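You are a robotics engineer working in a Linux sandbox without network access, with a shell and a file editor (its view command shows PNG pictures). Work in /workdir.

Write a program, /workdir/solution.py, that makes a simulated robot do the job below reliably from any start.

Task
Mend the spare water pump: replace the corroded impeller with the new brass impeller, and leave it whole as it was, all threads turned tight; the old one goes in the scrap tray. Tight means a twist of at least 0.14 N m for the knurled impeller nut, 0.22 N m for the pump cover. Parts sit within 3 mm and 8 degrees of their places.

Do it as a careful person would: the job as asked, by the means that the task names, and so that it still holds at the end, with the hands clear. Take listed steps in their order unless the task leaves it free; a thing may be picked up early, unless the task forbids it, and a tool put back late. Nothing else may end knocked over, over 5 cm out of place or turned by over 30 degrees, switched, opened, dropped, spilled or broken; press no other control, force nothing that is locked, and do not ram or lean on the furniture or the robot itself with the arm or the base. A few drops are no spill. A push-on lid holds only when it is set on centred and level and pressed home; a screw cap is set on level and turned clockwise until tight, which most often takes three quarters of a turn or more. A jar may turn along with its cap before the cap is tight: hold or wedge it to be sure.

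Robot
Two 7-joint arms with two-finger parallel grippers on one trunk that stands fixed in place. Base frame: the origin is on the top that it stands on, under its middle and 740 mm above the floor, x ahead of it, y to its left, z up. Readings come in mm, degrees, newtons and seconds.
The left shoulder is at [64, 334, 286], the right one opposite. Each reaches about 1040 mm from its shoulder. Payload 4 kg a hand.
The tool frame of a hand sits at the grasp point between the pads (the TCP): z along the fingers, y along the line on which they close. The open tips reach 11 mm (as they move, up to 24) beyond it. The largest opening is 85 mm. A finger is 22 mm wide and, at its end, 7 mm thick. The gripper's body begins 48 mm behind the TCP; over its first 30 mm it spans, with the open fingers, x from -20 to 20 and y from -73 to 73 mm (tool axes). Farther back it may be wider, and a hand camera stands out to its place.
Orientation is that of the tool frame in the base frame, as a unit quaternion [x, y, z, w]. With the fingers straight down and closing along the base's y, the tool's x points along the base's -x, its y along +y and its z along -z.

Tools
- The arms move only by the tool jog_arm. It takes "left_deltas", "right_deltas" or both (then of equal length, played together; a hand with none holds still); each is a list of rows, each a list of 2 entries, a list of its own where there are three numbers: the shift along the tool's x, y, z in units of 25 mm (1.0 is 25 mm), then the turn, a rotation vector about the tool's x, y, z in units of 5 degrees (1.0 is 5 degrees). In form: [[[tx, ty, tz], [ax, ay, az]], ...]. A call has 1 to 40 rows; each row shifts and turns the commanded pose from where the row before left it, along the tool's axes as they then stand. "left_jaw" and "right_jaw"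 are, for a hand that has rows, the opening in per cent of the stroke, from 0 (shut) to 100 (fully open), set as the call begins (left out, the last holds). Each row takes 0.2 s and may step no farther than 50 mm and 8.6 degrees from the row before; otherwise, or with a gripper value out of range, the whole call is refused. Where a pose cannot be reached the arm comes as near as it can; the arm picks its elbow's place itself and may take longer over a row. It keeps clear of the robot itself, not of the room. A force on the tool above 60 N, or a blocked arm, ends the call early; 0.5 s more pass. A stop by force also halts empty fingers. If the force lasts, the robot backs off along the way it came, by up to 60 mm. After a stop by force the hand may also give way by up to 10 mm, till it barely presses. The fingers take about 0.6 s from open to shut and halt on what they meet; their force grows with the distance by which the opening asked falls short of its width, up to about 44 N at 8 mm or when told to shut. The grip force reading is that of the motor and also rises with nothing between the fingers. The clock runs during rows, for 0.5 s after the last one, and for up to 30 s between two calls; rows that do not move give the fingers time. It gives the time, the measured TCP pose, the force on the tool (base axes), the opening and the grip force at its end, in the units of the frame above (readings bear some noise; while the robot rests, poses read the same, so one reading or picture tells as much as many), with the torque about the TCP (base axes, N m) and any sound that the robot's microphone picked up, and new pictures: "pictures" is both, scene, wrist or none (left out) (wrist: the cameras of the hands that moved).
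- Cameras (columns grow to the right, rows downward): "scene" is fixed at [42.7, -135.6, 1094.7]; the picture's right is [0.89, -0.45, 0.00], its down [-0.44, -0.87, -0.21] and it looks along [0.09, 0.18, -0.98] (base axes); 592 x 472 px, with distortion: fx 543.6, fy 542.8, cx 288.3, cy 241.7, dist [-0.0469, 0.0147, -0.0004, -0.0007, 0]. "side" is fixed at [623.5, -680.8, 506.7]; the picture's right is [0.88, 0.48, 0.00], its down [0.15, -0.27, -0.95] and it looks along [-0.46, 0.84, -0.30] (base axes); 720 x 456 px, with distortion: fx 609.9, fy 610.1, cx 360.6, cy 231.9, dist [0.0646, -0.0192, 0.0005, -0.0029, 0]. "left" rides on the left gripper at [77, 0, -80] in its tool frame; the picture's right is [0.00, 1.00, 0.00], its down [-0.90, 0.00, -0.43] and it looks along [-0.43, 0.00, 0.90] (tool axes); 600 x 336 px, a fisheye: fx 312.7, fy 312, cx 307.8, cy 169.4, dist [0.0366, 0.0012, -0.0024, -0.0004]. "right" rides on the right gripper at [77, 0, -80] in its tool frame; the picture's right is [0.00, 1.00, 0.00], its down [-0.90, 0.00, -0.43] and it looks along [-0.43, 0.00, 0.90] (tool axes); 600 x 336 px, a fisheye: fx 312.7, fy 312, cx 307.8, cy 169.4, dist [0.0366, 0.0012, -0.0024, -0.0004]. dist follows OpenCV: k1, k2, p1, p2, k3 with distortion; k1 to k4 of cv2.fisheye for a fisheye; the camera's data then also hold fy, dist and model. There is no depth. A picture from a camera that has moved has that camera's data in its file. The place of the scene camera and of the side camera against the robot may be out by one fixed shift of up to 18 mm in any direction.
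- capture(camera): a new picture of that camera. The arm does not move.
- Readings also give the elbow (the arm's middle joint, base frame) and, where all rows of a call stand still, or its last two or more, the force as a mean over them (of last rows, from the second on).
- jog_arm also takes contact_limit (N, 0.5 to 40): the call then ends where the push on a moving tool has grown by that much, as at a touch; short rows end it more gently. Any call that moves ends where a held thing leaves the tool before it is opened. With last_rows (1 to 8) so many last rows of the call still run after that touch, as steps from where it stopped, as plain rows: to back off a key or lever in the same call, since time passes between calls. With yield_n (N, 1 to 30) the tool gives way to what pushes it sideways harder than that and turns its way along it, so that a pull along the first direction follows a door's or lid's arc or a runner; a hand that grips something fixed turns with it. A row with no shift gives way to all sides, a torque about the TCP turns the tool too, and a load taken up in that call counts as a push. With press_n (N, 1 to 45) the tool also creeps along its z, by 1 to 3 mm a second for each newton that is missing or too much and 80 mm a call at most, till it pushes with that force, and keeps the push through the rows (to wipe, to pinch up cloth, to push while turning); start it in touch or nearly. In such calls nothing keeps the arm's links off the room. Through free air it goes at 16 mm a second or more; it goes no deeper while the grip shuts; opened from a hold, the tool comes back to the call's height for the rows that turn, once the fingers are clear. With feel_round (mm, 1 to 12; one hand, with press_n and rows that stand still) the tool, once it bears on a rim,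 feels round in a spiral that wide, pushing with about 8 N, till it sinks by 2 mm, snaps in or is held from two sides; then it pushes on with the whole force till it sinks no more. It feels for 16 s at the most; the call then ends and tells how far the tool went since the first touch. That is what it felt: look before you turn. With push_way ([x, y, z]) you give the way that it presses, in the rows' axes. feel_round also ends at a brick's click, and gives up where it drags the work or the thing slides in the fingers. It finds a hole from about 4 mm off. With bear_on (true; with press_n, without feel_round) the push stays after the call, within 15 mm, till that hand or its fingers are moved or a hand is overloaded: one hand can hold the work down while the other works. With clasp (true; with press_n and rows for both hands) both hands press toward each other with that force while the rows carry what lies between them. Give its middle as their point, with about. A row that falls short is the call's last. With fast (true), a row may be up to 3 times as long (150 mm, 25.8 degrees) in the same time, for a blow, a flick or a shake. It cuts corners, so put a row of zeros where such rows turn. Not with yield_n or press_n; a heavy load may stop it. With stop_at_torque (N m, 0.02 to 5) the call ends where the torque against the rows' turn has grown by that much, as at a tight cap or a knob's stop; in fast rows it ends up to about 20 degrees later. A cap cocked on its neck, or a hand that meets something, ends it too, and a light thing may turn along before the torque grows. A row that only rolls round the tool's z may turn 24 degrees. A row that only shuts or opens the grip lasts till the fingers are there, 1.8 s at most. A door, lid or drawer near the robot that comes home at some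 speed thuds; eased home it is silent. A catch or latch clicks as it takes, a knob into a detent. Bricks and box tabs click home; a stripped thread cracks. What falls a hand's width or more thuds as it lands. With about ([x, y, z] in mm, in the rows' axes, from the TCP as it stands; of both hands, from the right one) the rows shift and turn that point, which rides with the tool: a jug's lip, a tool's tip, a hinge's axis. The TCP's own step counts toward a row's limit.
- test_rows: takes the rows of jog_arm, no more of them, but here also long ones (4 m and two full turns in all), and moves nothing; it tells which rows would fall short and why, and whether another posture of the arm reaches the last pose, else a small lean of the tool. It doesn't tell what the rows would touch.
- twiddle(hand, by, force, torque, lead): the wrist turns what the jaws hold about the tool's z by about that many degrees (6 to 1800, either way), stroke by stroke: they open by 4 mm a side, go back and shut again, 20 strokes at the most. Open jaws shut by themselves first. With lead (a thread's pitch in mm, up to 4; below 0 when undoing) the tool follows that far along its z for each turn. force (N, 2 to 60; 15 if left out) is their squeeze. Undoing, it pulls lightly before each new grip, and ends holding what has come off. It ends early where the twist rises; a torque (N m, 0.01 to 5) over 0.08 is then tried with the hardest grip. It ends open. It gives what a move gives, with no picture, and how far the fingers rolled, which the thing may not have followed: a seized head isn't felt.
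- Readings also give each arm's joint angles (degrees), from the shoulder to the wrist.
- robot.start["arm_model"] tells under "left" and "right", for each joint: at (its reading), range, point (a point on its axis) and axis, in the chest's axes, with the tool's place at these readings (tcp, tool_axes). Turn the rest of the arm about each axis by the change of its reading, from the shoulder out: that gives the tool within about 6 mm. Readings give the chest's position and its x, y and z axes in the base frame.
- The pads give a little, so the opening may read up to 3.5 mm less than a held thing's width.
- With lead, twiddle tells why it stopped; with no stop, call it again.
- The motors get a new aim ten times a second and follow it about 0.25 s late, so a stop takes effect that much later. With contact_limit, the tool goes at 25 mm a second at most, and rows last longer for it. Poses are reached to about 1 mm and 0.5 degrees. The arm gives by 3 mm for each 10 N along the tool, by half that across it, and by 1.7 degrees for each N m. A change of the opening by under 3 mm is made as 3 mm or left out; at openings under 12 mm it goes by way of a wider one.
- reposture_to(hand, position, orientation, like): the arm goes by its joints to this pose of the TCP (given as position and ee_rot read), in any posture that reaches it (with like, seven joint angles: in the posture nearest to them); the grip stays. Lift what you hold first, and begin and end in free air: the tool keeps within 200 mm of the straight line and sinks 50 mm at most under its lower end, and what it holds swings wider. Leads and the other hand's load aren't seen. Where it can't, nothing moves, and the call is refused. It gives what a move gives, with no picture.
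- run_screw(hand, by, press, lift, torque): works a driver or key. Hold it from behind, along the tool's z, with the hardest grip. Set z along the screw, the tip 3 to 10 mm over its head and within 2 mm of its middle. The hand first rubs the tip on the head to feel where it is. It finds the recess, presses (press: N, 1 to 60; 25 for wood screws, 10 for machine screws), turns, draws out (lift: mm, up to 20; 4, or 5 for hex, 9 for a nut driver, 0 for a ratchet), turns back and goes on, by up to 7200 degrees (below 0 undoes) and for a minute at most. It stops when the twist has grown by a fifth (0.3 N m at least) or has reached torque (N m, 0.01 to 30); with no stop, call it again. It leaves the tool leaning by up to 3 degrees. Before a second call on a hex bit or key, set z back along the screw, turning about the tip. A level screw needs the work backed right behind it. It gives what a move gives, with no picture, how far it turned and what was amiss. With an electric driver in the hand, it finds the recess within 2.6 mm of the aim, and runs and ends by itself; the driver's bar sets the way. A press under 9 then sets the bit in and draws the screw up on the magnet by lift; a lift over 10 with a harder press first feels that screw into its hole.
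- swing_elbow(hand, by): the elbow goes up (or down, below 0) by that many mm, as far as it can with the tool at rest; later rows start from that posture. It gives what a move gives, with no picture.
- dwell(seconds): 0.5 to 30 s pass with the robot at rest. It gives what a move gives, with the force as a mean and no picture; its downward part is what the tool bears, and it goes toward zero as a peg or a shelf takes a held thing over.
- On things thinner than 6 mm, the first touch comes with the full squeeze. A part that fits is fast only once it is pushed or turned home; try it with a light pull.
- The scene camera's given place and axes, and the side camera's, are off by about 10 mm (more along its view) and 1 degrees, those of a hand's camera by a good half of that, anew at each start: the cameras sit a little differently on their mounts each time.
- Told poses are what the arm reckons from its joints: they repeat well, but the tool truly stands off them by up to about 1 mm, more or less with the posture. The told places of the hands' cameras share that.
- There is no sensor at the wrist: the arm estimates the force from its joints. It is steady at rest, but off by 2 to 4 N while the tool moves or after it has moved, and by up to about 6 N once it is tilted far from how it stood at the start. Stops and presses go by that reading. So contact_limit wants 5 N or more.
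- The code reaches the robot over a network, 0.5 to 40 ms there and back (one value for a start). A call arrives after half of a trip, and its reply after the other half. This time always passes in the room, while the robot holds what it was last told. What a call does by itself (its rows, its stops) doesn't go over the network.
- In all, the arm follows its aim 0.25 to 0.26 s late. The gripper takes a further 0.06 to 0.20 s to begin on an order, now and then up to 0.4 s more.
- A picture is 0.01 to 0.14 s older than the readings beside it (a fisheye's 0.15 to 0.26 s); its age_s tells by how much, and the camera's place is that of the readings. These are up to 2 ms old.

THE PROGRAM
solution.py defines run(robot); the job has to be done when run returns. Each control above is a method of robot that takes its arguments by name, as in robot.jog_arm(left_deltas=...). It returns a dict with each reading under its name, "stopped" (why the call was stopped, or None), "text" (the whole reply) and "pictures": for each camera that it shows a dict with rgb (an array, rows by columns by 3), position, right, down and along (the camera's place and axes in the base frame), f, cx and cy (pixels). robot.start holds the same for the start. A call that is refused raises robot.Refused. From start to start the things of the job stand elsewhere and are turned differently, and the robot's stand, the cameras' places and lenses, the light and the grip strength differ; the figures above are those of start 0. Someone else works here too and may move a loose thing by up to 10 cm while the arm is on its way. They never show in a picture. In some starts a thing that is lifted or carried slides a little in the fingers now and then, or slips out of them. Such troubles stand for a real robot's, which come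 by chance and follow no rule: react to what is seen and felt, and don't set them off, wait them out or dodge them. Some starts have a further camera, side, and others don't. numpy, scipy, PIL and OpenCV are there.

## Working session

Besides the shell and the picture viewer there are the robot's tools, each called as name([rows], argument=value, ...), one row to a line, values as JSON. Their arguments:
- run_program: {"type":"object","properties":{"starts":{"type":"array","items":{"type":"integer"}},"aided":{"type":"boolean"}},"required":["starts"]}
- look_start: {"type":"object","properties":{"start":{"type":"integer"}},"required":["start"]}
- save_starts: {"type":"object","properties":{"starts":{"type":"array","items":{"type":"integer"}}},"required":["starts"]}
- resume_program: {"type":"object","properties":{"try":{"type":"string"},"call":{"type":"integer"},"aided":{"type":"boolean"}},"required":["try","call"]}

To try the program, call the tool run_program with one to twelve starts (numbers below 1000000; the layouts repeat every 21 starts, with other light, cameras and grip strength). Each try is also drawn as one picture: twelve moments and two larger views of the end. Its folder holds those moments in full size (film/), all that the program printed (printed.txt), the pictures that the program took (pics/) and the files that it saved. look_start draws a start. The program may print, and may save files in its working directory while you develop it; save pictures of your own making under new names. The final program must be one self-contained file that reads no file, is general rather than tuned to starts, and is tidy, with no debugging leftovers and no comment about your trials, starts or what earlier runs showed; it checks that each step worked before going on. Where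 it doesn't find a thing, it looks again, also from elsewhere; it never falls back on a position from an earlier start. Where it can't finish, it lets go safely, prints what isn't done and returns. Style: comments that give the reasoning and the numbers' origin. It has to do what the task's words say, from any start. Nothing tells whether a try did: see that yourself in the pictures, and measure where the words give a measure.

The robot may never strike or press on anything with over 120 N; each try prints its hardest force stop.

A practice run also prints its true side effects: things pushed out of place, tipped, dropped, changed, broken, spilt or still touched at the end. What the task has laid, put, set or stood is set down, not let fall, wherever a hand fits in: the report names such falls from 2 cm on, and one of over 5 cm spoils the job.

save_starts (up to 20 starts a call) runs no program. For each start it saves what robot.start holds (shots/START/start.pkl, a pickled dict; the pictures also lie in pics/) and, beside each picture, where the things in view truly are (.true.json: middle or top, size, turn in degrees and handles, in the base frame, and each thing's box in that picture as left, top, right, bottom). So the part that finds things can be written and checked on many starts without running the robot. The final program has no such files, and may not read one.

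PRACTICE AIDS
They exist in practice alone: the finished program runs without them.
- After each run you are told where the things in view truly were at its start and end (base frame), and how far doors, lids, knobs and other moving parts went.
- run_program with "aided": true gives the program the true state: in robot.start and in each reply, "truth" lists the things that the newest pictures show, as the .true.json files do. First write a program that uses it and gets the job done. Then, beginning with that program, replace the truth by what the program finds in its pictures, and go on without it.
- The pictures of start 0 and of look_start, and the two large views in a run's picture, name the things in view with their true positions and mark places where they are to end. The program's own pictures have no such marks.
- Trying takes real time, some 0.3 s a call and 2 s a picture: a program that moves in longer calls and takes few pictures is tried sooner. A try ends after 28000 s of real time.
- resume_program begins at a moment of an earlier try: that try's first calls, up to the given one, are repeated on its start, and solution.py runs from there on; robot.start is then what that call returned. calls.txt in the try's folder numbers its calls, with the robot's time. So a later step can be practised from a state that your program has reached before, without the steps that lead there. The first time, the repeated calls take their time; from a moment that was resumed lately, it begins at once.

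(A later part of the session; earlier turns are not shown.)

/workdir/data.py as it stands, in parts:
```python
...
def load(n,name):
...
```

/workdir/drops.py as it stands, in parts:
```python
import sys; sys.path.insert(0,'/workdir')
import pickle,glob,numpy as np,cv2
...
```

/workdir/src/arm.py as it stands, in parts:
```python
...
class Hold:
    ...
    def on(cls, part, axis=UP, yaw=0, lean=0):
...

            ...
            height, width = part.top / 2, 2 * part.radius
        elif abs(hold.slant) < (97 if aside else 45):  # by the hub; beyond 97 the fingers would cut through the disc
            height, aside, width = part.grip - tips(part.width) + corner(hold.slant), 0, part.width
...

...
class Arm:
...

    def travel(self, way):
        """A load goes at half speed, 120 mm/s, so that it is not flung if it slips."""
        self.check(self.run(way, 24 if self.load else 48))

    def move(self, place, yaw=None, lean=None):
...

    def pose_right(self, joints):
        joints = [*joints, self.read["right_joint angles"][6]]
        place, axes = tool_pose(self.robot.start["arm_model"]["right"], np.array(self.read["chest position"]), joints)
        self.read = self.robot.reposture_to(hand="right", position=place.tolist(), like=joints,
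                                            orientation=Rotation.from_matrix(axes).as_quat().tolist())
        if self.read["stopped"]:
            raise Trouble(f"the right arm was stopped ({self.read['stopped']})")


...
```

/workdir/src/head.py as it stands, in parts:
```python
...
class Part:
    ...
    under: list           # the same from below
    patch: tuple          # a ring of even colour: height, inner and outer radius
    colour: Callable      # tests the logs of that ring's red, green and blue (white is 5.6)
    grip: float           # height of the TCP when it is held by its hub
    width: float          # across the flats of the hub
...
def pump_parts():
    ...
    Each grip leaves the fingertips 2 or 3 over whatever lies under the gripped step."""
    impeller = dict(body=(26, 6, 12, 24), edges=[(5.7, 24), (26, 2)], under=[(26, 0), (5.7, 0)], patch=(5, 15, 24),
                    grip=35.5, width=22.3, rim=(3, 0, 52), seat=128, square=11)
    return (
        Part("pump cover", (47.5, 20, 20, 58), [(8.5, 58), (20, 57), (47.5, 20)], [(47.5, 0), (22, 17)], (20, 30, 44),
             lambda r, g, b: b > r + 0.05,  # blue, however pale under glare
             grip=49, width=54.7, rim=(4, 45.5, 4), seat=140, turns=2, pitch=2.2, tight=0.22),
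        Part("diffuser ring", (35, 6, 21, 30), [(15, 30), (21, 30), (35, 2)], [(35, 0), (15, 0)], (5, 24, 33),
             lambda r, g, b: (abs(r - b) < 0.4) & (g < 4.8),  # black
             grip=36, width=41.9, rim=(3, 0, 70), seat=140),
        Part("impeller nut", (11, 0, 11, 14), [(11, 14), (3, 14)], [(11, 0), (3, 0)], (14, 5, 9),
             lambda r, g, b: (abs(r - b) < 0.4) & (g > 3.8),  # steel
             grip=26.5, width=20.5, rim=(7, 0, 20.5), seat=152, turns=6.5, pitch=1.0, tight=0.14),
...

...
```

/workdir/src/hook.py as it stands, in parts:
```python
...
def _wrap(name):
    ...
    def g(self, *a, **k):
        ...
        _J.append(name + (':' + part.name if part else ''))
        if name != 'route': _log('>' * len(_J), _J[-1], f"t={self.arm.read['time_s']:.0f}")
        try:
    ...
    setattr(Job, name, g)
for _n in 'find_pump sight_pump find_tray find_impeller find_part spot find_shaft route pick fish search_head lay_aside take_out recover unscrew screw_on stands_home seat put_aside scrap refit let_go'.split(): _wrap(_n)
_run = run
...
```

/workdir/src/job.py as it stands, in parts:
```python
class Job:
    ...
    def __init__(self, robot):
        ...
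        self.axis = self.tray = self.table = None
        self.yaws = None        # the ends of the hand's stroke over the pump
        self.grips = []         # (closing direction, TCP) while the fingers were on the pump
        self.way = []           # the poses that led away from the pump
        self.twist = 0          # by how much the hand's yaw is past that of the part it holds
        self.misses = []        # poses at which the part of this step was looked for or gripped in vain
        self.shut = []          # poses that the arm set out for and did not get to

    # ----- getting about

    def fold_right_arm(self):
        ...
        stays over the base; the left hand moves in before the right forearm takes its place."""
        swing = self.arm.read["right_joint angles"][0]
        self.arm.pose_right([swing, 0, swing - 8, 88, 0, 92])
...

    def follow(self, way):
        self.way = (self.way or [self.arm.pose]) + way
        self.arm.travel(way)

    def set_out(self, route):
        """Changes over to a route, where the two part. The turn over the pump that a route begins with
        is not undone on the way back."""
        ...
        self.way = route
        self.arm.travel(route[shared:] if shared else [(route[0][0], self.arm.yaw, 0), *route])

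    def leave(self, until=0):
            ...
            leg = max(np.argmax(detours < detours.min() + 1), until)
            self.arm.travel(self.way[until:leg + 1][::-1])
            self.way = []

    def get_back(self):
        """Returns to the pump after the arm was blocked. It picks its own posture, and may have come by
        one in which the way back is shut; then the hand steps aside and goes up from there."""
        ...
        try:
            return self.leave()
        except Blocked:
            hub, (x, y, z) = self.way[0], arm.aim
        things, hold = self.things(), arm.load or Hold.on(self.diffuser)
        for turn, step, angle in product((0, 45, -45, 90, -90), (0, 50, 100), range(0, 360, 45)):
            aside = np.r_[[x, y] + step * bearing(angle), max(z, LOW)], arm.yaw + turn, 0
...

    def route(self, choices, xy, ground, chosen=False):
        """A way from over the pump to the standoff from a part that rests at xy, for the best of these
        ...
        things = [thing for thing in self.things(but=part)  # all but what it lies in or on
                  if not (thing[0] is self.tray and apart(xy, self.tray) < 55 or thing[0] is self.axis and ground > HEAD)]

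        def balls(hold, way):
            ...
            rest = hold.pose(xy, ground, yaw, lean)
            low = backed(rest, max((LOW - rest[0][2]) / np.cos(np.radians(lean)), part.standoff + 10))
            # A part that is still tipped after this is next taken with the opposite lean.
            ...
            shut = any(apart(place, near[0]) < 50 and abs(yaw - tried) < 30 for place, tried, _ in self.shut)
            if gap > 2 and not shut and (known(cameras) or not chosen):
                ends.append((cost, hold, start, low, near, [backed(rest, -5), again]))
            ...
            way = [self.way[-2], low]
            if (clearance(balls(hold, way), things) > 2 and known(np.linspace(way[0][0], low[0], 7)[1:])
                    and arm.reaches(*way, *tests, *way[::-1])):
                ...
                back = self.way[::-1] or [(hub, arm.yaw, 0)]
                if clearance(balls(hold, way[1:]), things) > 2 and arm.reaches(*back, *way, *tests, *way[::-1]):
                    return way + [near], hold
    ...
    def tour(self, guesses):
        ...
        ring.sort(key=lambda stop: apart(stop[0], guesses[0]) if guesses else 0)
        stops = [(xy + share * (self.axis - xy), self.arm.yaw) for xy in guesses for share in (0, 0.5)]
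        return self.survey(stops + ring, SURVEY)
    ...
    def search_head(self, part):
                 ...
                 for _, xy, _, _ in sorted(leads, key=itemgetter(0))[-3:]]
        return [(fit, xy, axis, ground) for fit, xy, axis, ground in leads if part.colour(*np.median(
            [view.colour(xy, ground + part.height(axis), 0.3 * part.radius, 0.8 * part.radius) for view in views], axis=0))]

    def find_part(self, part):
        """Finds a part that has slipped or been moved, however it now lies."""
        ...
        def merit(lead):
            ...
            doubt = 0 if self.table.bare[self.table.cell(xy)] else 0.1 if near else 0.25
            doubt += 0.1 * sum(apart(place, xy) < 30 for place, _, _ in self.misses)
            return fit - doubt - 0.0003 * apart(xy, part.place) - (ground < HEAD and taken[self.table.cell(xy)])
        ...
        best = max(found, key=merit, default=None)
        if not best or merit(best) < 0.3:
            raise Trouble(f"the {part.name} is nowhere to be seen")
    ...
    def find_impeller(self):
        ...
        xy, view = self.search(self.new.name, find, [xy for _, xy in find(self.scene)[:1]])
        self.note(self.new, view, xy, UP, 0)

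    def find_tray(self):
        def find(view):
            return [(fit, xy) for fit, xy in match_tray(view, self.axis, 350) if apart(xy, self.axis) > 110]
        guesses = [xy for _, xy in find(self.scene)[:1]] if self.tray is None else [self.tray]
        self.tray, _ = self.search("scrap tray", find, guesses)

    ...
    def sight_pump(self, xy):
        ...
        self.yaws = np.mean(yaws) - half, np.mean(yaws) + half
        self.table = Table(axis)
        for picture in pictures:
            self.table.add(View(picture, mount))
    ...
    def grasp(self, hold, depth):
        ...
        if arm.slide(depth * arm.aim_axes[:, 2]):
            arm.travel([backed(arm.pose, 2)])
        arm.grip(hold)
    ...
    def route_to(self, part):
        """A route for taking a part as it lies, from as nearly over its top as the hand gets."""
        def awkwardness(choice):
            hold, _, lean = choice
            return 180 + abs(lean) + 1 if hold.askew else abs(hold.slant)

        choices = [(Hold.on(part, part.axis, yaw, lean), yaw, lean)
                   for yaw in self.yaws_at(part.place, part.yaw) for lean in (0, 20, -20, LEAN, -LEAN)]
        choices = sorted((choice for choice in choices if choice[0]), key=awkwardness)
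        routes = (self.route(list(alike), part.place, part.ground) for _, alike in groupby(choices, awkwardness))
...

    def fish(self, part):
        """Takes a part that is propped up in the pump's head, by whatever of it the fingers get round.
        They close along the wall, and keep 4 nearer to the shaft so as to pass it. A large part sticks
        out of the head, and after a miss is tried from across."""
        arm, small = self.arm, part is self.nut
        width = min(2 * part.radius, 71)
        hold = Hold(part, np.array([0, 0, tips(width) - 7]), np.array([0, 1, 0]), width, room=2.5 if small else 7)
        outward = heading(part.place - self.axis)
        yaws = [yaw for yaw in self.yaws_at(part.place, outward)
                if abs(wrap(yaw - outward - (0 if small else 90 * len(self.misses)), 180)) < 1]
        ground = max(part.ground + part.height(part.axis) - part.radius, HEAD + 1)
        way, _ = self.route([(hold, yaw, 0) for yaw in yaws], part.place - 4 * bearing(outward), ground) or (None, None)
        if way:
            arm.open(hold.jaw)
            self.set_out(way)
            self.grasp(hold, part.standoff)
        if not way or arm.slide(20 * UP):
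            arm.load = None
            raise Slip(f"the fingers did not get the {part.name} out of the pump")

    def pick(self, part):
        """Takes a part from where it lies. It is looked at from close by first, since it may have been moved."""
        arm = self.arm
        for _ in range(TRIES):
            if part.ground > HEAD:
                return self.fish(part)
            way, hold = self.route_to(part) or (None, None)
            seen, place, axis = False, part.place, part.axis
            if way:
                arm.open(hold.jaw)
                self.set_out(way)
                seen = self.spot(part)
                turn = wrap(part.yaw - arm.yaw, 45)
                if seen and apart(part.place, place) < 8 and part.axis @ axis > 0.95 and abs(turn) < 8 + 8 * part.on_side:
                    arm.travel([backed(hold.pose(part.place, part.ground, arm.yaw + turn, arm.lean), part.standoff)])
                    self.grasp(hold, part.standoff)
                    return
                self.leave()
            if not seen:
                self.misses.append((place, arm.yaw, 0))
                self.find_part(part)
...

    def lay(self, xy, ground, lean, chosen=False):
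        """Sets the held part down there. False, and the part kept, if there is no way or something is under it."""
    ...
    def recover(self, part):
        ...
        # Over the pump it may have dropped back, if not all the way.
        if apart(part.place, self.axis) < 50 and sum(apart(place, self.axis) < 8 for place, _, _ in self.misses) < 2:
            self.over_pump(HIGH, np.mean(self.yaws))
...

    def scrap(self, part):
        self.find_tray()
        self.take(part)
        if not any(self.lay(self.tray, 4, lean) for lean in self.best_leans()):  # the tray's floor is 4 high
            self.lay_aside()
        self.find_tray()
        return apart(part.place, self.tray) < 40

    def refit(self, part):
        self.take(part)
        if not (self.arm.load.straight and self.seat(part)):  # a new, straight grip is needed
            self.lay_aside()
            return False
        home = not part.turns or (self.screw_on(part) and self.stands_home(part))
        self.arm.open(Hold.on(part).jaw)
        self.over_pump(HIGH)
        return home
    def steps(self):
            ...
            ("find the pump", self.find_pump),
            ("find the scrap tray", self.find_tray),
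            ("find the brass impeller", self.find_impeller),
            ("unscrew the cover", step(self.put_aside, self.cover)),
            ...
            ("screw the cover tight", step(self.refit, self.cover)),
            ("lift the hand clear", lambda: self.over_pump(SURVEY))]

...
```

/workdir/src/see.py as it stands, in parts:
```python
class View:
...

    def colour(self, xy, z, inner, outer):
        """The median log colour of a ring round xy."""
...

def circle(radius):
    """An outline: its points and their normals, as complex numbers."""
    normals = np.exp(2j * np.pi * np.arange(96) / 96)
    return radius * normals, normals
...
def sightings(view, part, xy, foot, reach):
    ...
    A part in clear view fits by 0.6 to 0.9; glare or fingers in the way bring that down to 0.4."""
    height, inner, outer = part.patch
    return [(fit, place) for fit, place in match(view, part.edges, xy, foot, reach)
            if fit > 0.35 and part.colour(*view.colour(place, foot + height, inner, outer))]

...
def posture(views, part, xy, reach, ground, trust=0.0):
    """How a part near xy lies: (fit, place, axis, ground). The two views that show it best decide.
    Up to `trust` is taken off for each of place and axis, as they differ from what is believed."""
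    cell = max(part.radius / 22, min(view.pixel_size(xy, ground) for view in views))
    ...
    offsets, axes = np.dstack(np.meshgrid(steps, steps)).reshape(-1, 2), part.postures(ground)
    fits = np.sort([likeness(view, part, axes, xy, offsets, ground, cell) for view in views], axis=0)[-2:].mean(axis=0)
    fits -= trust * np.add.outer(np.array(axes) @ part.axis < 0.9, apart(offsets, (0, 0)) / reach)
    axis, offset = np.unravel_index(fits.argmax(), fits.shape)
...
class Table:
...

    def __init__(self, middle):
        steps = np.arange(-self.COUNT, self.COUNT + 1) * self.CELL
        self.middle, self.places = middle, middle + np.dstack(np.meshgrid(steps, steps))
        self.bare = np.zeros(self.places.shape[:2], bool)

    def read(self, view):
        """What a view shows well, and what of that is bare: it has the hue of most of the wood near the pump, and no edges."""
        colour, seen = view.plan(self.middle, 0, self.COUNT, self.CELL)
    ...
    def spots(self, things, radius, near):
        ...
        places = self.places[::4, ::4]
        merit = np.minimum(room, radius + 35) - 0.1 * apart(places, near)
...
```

```bash
cd /workdir
cat > /tmp/e.py <<'E'
import sys; sys.path.insert(0,'/workdir')
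from ed import Ed
h=Ed('head')
h.rep('''    patch: tuple          # a ring of even colour: height, inner and outer radius
    colour: Callable      # tests the logs of that ring's red, green and blue (white is 5.6)
''','''    colour: Callable      # tests the logs of its red, green and blue (white is 5.6)
''')
h.rep(''' patch=(5, 15, 24),
''','\n').rep(' (20, 30, 44),\n','\n').rep(' (5, 24, 33),\n','\n').rep(' (14, 5, 9),\n','\n')
h.rep("(abs(r - b) < 0.4) & (g < 4.8),  # black","(abs(r - b) < 0.35) & (abs(g - r + 0.05) < 0.17) & (g < 4.7),  # black")
h.rep("(abs(r - b) < 0.4) & (g > 3.8),  # steel","(abs(r - b) < 0.35) & (abs(g - r + 0.05) < 0.17) & (g > 3.6),  # steel")
s=Ed('see')
s.between('    def colour(self','\n\ndef circle','''    def shows(self, part, places, z):
        """Whether the picture has the part's colour round each of these places, by the median of three rings."""
        rings = np.concatenate([share * part.radius * bearing(np.arange(0, 360, 30)).T for share in (0.35, 0.6, 0.8)])
        uv = self.pixels(np.insert(np.asarray(places)[..., None, :] + rings, 2, z, axis=-1))
        u, v = np.moveaxis(np.clip(np.round(uv), 0, np.array(self.rgb.shape[1::-1]) - 1).astype(int), -1, 0)
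        return part.colour(*np.log(np.median(self.rgb[v, u], axis=-2) + 12).T)
''')
s.rep('''    height, inner, outer = part.patch
''','').rep("part.colour(*view.colour(place, foot + height, inner, outer))]","view.shows(part, place, foot + part.top / 2)]")
s.rep('''    fits = np.sort([likeness(view, part, axes, xy, offsets, ground, cell) for view in views], axis=0)[-2:].mean(axis=0)
''','''    fits = [likeness(view, part, axes, xy, offsets, ground, cell) - 0.3 * ~view.shows(part, xy + offsets, ground + part.top / 2)
            for view in views]
    fits = np.sort(fits, axis=0)[-2:].mean(axis=0)
''')
s.rep('''The two views that show it best decide.
''','''The two views that show it best decide; the
    wrong colour costs 0.3. ''').rep("0.3.     Up to `trust` is taken off for each of place and axis, as they differ from what is believed.","0.3. Up to `trust` is taken off for each of place and axis, as they differ from what is believed.")
s.rep('''    def __init__(self, middle):
''','''    def __init__(self, middle, feet):
''').rep('''        self.bare = np.zeros(self.places.shape[:2], bool)
''','''        self.bare = np.zeros(self.places.shape[:2], bool)
        # The hand gets no nearer than 100 to where the robot stands, and a part may stray by 100.
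        self.crowded = np.maximum(200 - np.min([apart(self.places, foot) for foot in feet], axis=0), 0)
''').rep("- 0.1 * apart(places, near)\n","- 0.1 * apart(places, near) - 0.3 * self.crowded[::4, ::4]\n")
a=Ed('arm')
a.rep("elif abs(hold.slant) < (97 if aside else 45):  # by the hub;","elif axis[2] > 0.9 or abs(hold.slant) < (97 if aside else 45):  # by the hub;")
a.rep('''    def travel(self, way):
        """A load goes at half speed, 120 mm/s, so that it is not flung if it slips."""
        self.check(self.run(way, 24 if self.load else 48))
''','''    def travel(self, way, **options):
        """A load goes at half speed, 120 mm/s, so that it is not flung if it slips."""
        self.check(self.run(way, 24 if self.load else 48, **options))
''')
a.rep('''    def pose_right(self, joints):
        joints = [*joints, self.read["right_joint angles"][6]]
        place, axes = tool_pose(self.robot.start["arm_model"]["right"], np.array(self.read["chest position"]), joints)
        self.read = self.robot.reposture_to(hand="right", position=place.tolist(), like=joints,
                                            orientation=Rotation.from_matrix(axes).as_quat().tolist())
        if self.read["stopped"]:
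            raise Trouble(f"the right arm was stopped ({self.read['stopped']})")
''','''    def reposture(self, hand, joints):
        place, axes = tool_pose(self.robot.start["arm_model"][hand], np.array(self.read["chest position"]), joints)
        self.read = self.robot.reposture_to(hand=hand, position=place.tolist(), like=list(joints),
                                            orientation=Rotation.from_matrix(axes).as_quat().tolist())
        if self.read["stopped"]:
            raise Trouble(f"the {hand} arm was stopped ({self.read['stopped']})")
''')
j=Ed('job')
j.between('''        swing = self.arm.read["right_joint''','    def follow','''        swing, *_, roll = self.arm.read["right_joint angles"]
        self.arm.reposture("right", [swing, 0, swing - 8, 88, 0, 92, roll])
        self.arm.reposture("right", [-20, 0, -20, 88, 0, 92, roll])
        self.arm.move([250, -50, 400], -90)
        self.arm.reposture("right", [-73, 20, -108, 80, 0, 45, roll])

    def straighten(self):
        """The arm picks its own posture, and may come back to the pump with its elbow sunk or its wrist
        flipped, so that it cannot turn a full stroke. Flipping it back swings the hand wide, so that is done high up."""
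        arm, pose = self.arm, self.arm.pose
        if arm.read["left_joint angles"][5] * self.home["left_joint angles"][5] < 0:
            self.over_pump(SURVEY)
            arm.reposture("left", self.home["left_joint angles"])
            arm.take_measured()
            arm.move(*pose)
        elif arm.read["left_elbow"][2] < self.home["left_elbow"][2] - 40:
            arm.read = self.robot.swing_elbow(hand="left", by=200)

''')
j.rep('''        self.yaws = None        # the ends of the hand's stroke over the pump
''','''        self.yaws = None        # the ends of the hand's stroke over the pump
        self.home = None        # readings from high over the pump, in the middle of that stroke
''')
j.rep('''        self.arm.travel(route[shared:] if shared else [(route[0][0], self.arm.yaw, 0), *route])
''','''        wary = dict(contact_limit=12) if self.misses and not self.arm.load else {}  # see `margin` in `route`
        self.arm.travel(route[shared:] if shared else [(route[0][0], self.arm.yaw, 0), *route], **wary)
''')
j.rep('''            self.arm.travel(self.way[until:leg + 1][::-1])
            self.way = []
''','''            self.arm.travel(self.way[until:leg + 1][::-1])
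            self.way = []
            if self.home and not until:
                self.straighten()
''')
j.rep('''            return self.leave()
        except Blocked:
''','''            return self.leave()
        except Blocked:
            if not self.way:
                raise
''')
j.rep('''                arm.travel(way)
                self.way = []
                return
''','''                arm.travel(way)
                self.way = []
                return
''')
j.rep('''    def route(self, choices''','''    def missed(self, xy, reach=30):
        return sum(apart(place, xy) < reach for place, _, _ in self.misses)

    def route(self, choices''')
j.rep('''thing[0] is self.tray and apart(xy, self.tray) < 55 or thing[0] is self.axis and ground > HEAD)]
''','''thing[0] is self.tray and apart(xy, self.tray) < 55 or thing[0] is self.axis and apart(xy, self.axis) < 50)]
        # The balls and cylinders are drawn wide. After a miss they may overlap, and the hand feels its way.
        margin = -10 if self.missed(xy) and not arm.load else 2
''')
j.rep("low = backed(rest, max((LOW - rest[0][2]) / np.cos(np.radians(lean)), part.standoff + 10))","low = backed(rest, np.clip((LOW - rest[0][2]) / np.cos(np.radians(lean)), part.standoff + 10, 140))")
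j.rep("if gap > 2 and not shut","if gap > margin and not shut").rep("(clearance(balls(hold, way), things) > 2 and","(clearance(balls(hold, way), things) > margin and").rep("clearance(balls(hold, way[1:]), things) > 2 and","clearance(balls(hold, way[1:]), things) > margin and")
j.rep("stops = [(xy + share * (self.axis - xy), self.arm.yaw) for xy in guesses for share in (0, 0.5)]","stops = [(xy + share * (self.axis - xy), np.mean(self.yaws) + turn) for xy in guesses for share, turn in ((0, 30), (0.5, -30))]")
j.between('''        return [(fit, xy, axis, ground) for fit, xy, axis, ground in leads if part.colour''','    def find_part','''        return [lead for lead in leads if apart(lead[1], self.axis) > 6]  # the head's own edges run round its axis

''')
j.rep("doubt += 0.1 * sum(apart(place, xy) < 30 for place, _, _ in self.misses)","doubt += 0.1 * self.missed(xy)")
j.rep("sum(apart(place, self.axis) < 8 for place, _, _ in self.misses) < 2","self.missed(self.axis, 8) < 2").rep("if apart(part.place, self.axis) < 50 and","if apart(part.place, self.axis) < 90 and")
j.rep('''        self.note(self.new, view, xy, UP, 0)
''','''        self.note(self.new, view, xy, UP, 0)
        self.table.bare |= self.table.under([(xy, self.new.radius)], 10)

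    def map_table(self):
        for _ in self.tour([]):
            pass
''')
j.rep('''        self.table = Table(axis)
''','''        self.table = Table(axis, [(0, 0), self.robot.start["arm_model"]["right"]["point"][0]])
''').rep('''        self.way = []
        self.over_pump(HIGH, np.mean(self.yaws))
        return True
''','''        self.way = []
        self.over_pump(SURVEY, np.mean(self.yaws))
        self.home = self.arm.read
        self.over_pump(HIGH)
        return True
''')
j.rep("arm.travel([backed(arm.pose, 2)])","arm.travel([backed(arm.pose, 2 + tips(hold.width) - tips(hold.jaw))])")
j.rep('''            return 180 + abs(lean) + 1 if hold.askew else abs(hold.slant)
''','''            return abs(lean) > LEAN, hold.askew, abs(lean if hold.askew else hold.slant)
''').rep('''for lean in (0, 20, -20, LEAN, -LEAN)]
''','''for lean in (0, 20, -20, LEAN, -LEAN, -62)]
''').rep('''"""A route for taking a part as it lies, from as nearly over its top as the hand gets."""''','''"""A route for taking a part as it lies, from as nearly over its top as the hand gets. As a last
        resort the hand lies almost flat, camera up, to reach in between the pump and the robot."""''')
j.between('    def fish(self, part):','    def lay(self','''    def fish(self, part):
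        """Takes a part that lies propped up, by whatever of it the fingers get round. For the nut in the
        pump's head they close along the wall, and keep 4 nearer to the shaft so as to pass it."""
        arm, outward = self.arm, heading(part.place - self.axis)
        width, tight = min(2 * part.radius, 71), part is self.nut and part.ground > HEAD
        hold = Hold(part, np.array([0, 0, tips(width) - 7]), np.array([0, 1, 0]), width, room=2.5 if tight else 7)
        choices = [(hold, yaw, 0) for yaw in self.yaws_at(part.place, outward) if not tight or abs(wrap(yaw - outward, 180)) < 1]
        way, _ = self.route(choices, part.place - 4 * tight * bearing(outward),
                            part.ground + part.height(part.axis) - part.radius) or (None, None)
        if not way:
            raise Trouble(f"the hand cannot get at the {part.name}")
        arm.open(hold.jaw)
        self.set_out(way)
        self.grasp(hold, part.standoff)
        if arm.slide(20 * UP):
            arm.load = None
            raise Slip(f"the fingers caught something else than the {part.name}")

    def pick(self, part):
        """Takes a part from where it lies. It is looked at from close by first, since it may have been
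        moved. If look after look shows it lying differently, it is in none of its usual postures."""
        arm, doubts = self.arm, 0
        while part.ground < HEAD and doubts + self.missed(part.place) < 4:
            way, hold = self.route_to(part) or (None, None)
            seen, place, axis = False, part.place, part.axis
            if way:
                arm.open(hold.jaw)
                self.set_out(way)
                seen = self.spot(part)
                turn = wrap(part.yaw - arm.yaw, 45)
                if seen and apart(part.place, place) < 8 and part.axis @ axis > 0.95 and abs(turn) < 8 + 8 * part.on_side:
                    arm.travel([backed(hold.pose(part.place, part.ground, arm.yaw + turn, arm.lean), part.standoff)])
                    return self.grasp(hold, part.standoff)
                self.leave()
            doubts = doubts + 1 if seen else 0
            if not seen:
                self.misses.append((place, arm.yaw, 0))
                self.find_part(part)
        return self.fish(part)

''')
j.between('    def scrap(self, part):','    def refit','''    def scrap(self, part):
        """Done once the part is seen within the tray, whose sides are at least 47 from its middle."""
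        self.find_tray()
        if not (part.in_pump or self.arm.load) and apart(part.place, self.tray) < 35:
            return True
        self.take(part)
        if not any(self.lay(self.tray, 4, lean) for lean in self.best_leans()):  # the tray's floor is 4 high
            self.lay_aside()
        return False

    def check_scrap(self):
        self.misses = []
        self.find_part(self.old)
        self.persist(self.old, self.scrap)

''')
j.rep('''            ("find the scrap tray", self.find_tray),
''','''            ("look round the table", self.map_table),
            ("find the scrap tray", self.find_tray),
''').rep('''            ("lift the hand clear",''','''            ("see that the corroded impeller is still in the tray", self.check_scrap),
            ("lift the hand clear",''')
j.rep('''        if not best or merit(best) < 0.3:''','''        if not best or merit(best) < 0.3 or len(self.misses) > TRIES:''')
Ed('hook').rep("route pick fish","route straighten pick fish").rep("if name != 'route': _log(","if name not in ('route', 'straighten'): _log(")
E
python3 /tmp/e.py && ./build.sh dev && cat > t13.py <<'E'
# replay find_part on recorded tours; in-pump checks
from drops import *
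import time,re
exec(open('/workdir/src/arm.py').read()+open('/workdir/src/job.py').read())
from multiprocessing import Pool
class Fake(Job):
    def __init__(s): pass
    def leave(s,*a): pass
    def tour(s,g):
        for v in s.views: s.used+=1; s.table.add(v); yield v
    def search_head(s,part): s.used+=0.5; return []
def one(run):
    L=list(looks(run)); out=[]; table=None; i=0; n=0; seen=set()
    while i<len(L):
        f,v,pose,t,st=L[i]; S=v.state
        if S['axis'] is None: i+=1; continue
        if table is None:
            table=Table(S['axis'],[(0,0),(64,-334)])
            for _,w,*_ in L[1:i]: table.add(View(w.picture,pickle.load(open(f,'rb'))[1]))
        if st and st[-1].startswith('recover'):
            p=PARTS[st[-1].split(':')[1]]; x=S['truth'].get(NAMES[p.name])
            hit=[round(h[0],2) for rise in (0,10,20) for h in sightings(v,p,S['axis'],p.seat+rise,8)[:1]]
            out.append(f"{run[4:]} {f[-7:-4]} INPUMP? {p.name[:8]} {hit} true r{apart(x['centre'],S['axis']):.0f} z{x['centre'][2]}")
        if st and st[-1].startswith('find_part'):
            k=i
            while k<len(L) and L[k][4]==st and str(L[k][1].state['misses'])==str(S['misses']): k+=1
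            name=st[-1].split(':')[1]; x=L[k-1][1].state['truth'].get(NAMES[name]); key=(name,tuple(x['centre']))
            if key not in seen and x['centre'][2]>0:
                seen.add(key); J=Fake(); J.parts=J.cover,J.diffuser,J.nut,J.old,J.new=pump_parts(); J.axis,J.tray,J.misses,J.table=S['axis'],S['tray'],[],table
                for p in J.parts: vars(p).update(S['parts'][p.name])
                p=next(p for p in J.parts if p.name==name); J.views=[l[1] for l in L[i:k]]; J.used=0; t0=time.process_time()
                try: J.find_part(p); r=f"err {apart(p.place,x['centre']):.0f} tilt {np.degrees(np.arccos(p.axis[2])):.0f} g{p.ground}"
                except Trouble: r='NONE'
                out.append(f"{run[4:]} {f[-7:-4]} {name[:12]} true {x['centre']} t{x['tilt']} -> {r} views {J.used}/{k-i} cpu {time.process_time()-t0:.0f}")
            for l in L[i:k]: table.add(l[1])
            i=k; continue
        table.add(v); i+=1
    return '\n'.join(out)
if __name__=='__main__':
    with Pool(2) as P:
        for s in P.imap(one,[d.split('/')[-1] for d in sorted(glob.glob('/workdir/runs/'+sys.argv[1]))]): print(s,flush=True)
E
time python3 t13.py '035_*'
```

```text
1450 solution.py
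start100 014 impeller nut true [-70.0, -93.0, 7.0] t0 -> err 1 tilt 0 g0 views 2/2 cpu 29
start100 028 INPUMP? pump cov [] true r796 z-707.0
start100 057 INPUMP? pump cov [] true r785 z-707.0
start101 022 brass impell true [288.0, -93.0, 12.0] t0 -> err 0 tilt 0 g0 views 2/2 cpu 32
start101 025 brass impell true [270.0, -90.0, 12.0] t0 -> err 1 tilt 0 g0 views 2/2 cpu 30
start101 029 impeller nut true [280.0, -190.0, 7.0] t0 -> err 1 tilt 0 g0 views 2/2 cpu 37
start101 034 pump cover true [-3.0, -143.0, 29.0] t0 -> err 1 tilt 0 g0 views 2/2 cpu 22
start102 014 impeller nut true [70.0, -80.0, 7.0] t0 -> err 2 tilt 0 g0 views 2/2 cpu 37
start102 025 brass impell true [252.0, -332.0, 12.0] t0 -> err 1 tilt 0 g0 views 2/2 cpu 39
start102 028 brass impell true [171.0, -280.0, 12.0] t0 -> err 1 tilt 0 g0 views 2/2 cpu 46
start102 032 impeller nut true [68.0, -76.0, 7.0] t0 -> err 1 tilt 0 g0 views 2/2 cpu 55
start103 014 impeller nut true [291.0, -130.0, 7.0] t0 -> err 1 tilt 0 g0 views 2/2 cpu 62
start103 023 brass impell true [277.0, 12.0, 12.0] t0 -> err 1 tilt 0 g0 views 3/3 cpu 44
start103 029 diffuser rin true [186.0, -288.0, 15.0] t0 -> err 1 tilt 0 g0 views 2/2 cpu 43
start104 013 diffuser rin true [-90.0, -280.0, 15.0] t0 -> err 1 tilt 0 g0 views 2/2 cpu 31
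start104 015 INPUMP? impeller [0.9, 0.93] true r1 z165.0
start104 027 pump cover true [-116.0, -85.0, 29.0] t0 -> err 0 tilt 0 g0 views 2/2 cpu 31
start105 014 INPUMP? impeller [0.85, 0.86] true r0 z165.0
start105 024 impeller nut true [278.0, -206.0, 7.0] t0 -> err 1 tilt 0 g0 views 2/2 cpu 48
start105 028 INPUMP? diffuser [] true r203 z15.0
start105 029 diffuser rin true [260.0, -300.0, 15.0] t180 -> err 393 tilt 120 g0 views 2/4 cpu 38
start106 024 diffuser rin true [180.0, -292.0, 15.0] t0 -> err 1 tilt 0 g0 views 2/2 cpu 41
start107 019 corroded imp true [20.0, -200.0, 140.0] t0 -> err 54 tilt 128 g14 views 7.5/7 cpu 160
start107 035 diffuser rin true [-117.0, -290.0, 15.0] t0 -> err 2 tilt 0 g0 views 2/2 cpu 39
start107 039 INPUMP? pump cov [] true r797 z-707.0
start107 071 INPUMP? pump cov [] true r796 z-707.0
Still running in the background as job /tmp/bash_jobs.1000/769405ff553a (pid 7874).
```

```bash
cat /tmp/bash_jobs.1000/769405ff553a/stdout | tail -60; cat /tmp/bash_jobs.1000/769405ff553a/rc 2>/dev/null; cd /workdir; wc -l src/*.py
```

```text
1450 solution.py
start100 014 impeller nut true [-70.0, -93.0, 7.0] t0 -> err 1 tilt 0 g0 views 2/2 cpu 29
start100 028 INPUMP? pump cov [] true r796 z-707.0
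start100 057 INPUMP? pump cov [] true r785 z-707.0
start101 022 brass impell true [288.0, -93.0, 12.0] t0 -> err 0 tilt 0 g0 views 2/2 cpu 32
start101 025 brass impell true [270.0, -90.0, 12.0] t0 -> err 1 tilt 0 g0 views 2/2 cpu 30
start101 029 impeller nut true [280.0, -190.0, 7.0] t0 -> err 1 tilt 0 g0 views 2/2 cpu 37
start101 034 pump cover true [-3.0, -143.0, 29.0] t0 -> err 1 tilt 0 g0 views 2/2 cpu 22
start102 014 impeller nut true [70.0, -80.0, 7.0] t0 -> err 2 tilt 0 g0 views 2/2 cpu 37
start102 025 brass impell true [252.0, -332.0, 12.0] t0 -> err 1 tilt 0 g0 views 2/2 cpu 39
start102 028 brass impell true [171.0, -280.0, 12.0] t0 -> err 1 tilt 0 g0 views 2/2 cpu 46
start102 032 impeller nut true [68.0, -76.0, 7.0] t0 -> err 1 tilt 0 g0 views 2/2 cpu 55
start103 014 impeller nut true [291.0, -130.0, 7.0] t0 -> err 1 tilt 0 g0 views 2/2 cpu 62
start103 023 brass impell true [277.0, 12.0, 12.0] t0 -> err 1 tilt 0 g0 views 3/3 cpu 44
start103 029 diffuser rin true [186.0, -288.0, 15.0] t0 -> err 1 tilt 0 g0 views 2/2 cpu 43
start104 013 diffuser rin true [-90.0, -280.0, 15.0] t0 -> err 1 tilt 0 g0 views 2/2 cpu 31
start104 015 INPUMP? impeller [0.9, 0.93] true r1 z165.0
start104 027 pump cover true [-116.0, -85.0, 29.0] t0 -> err 0 tilt 0 g0 views 2/2 cpu 31
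start105 014 INPUMP? impeller [0.85, 0.86] true r0 z165.0
start105 024 impeller nut true [278.0, -206.0, 7.0] t0 -> err 1 tilt 0 g0 views 2/2 cpu 48
start105 028 INPUMP? diffuser [] true r203 z15.0
start105 029 diffuser rin true [260.0, -300.0, 15.0] t180 -> err 393 tilt 120 g0 views 2/4 cpu 38
start106 024 diffuser rin true [180.0, -292.0, 15.0] t0 -> err 1 tilt 0 g0 views 2/2 cpu 41
start107 019 corroded imp true [20.0, -200.0, 140.0] t0 -> err 54 tilt 128 g14 views 7.5/7 cpu 160
start107 035 diffuser rin true [-117.0, -290.0, 15.0] t0 -> err 2 tilt 0 g0 views 2/2 cpu 39
start107 039 INPUMP? pump cov [] true r797 z-707.0
start107 071 INPUMP? pump cov [] true r796 z-707.0
  254 src/arm.py
   65 src/arm0.py
  140 src/head.py
   88 src/hook.py
  684 src/job.py
   30 src/look.py
   18 src/reach.py
  284 src/see.py
 1563 total
```

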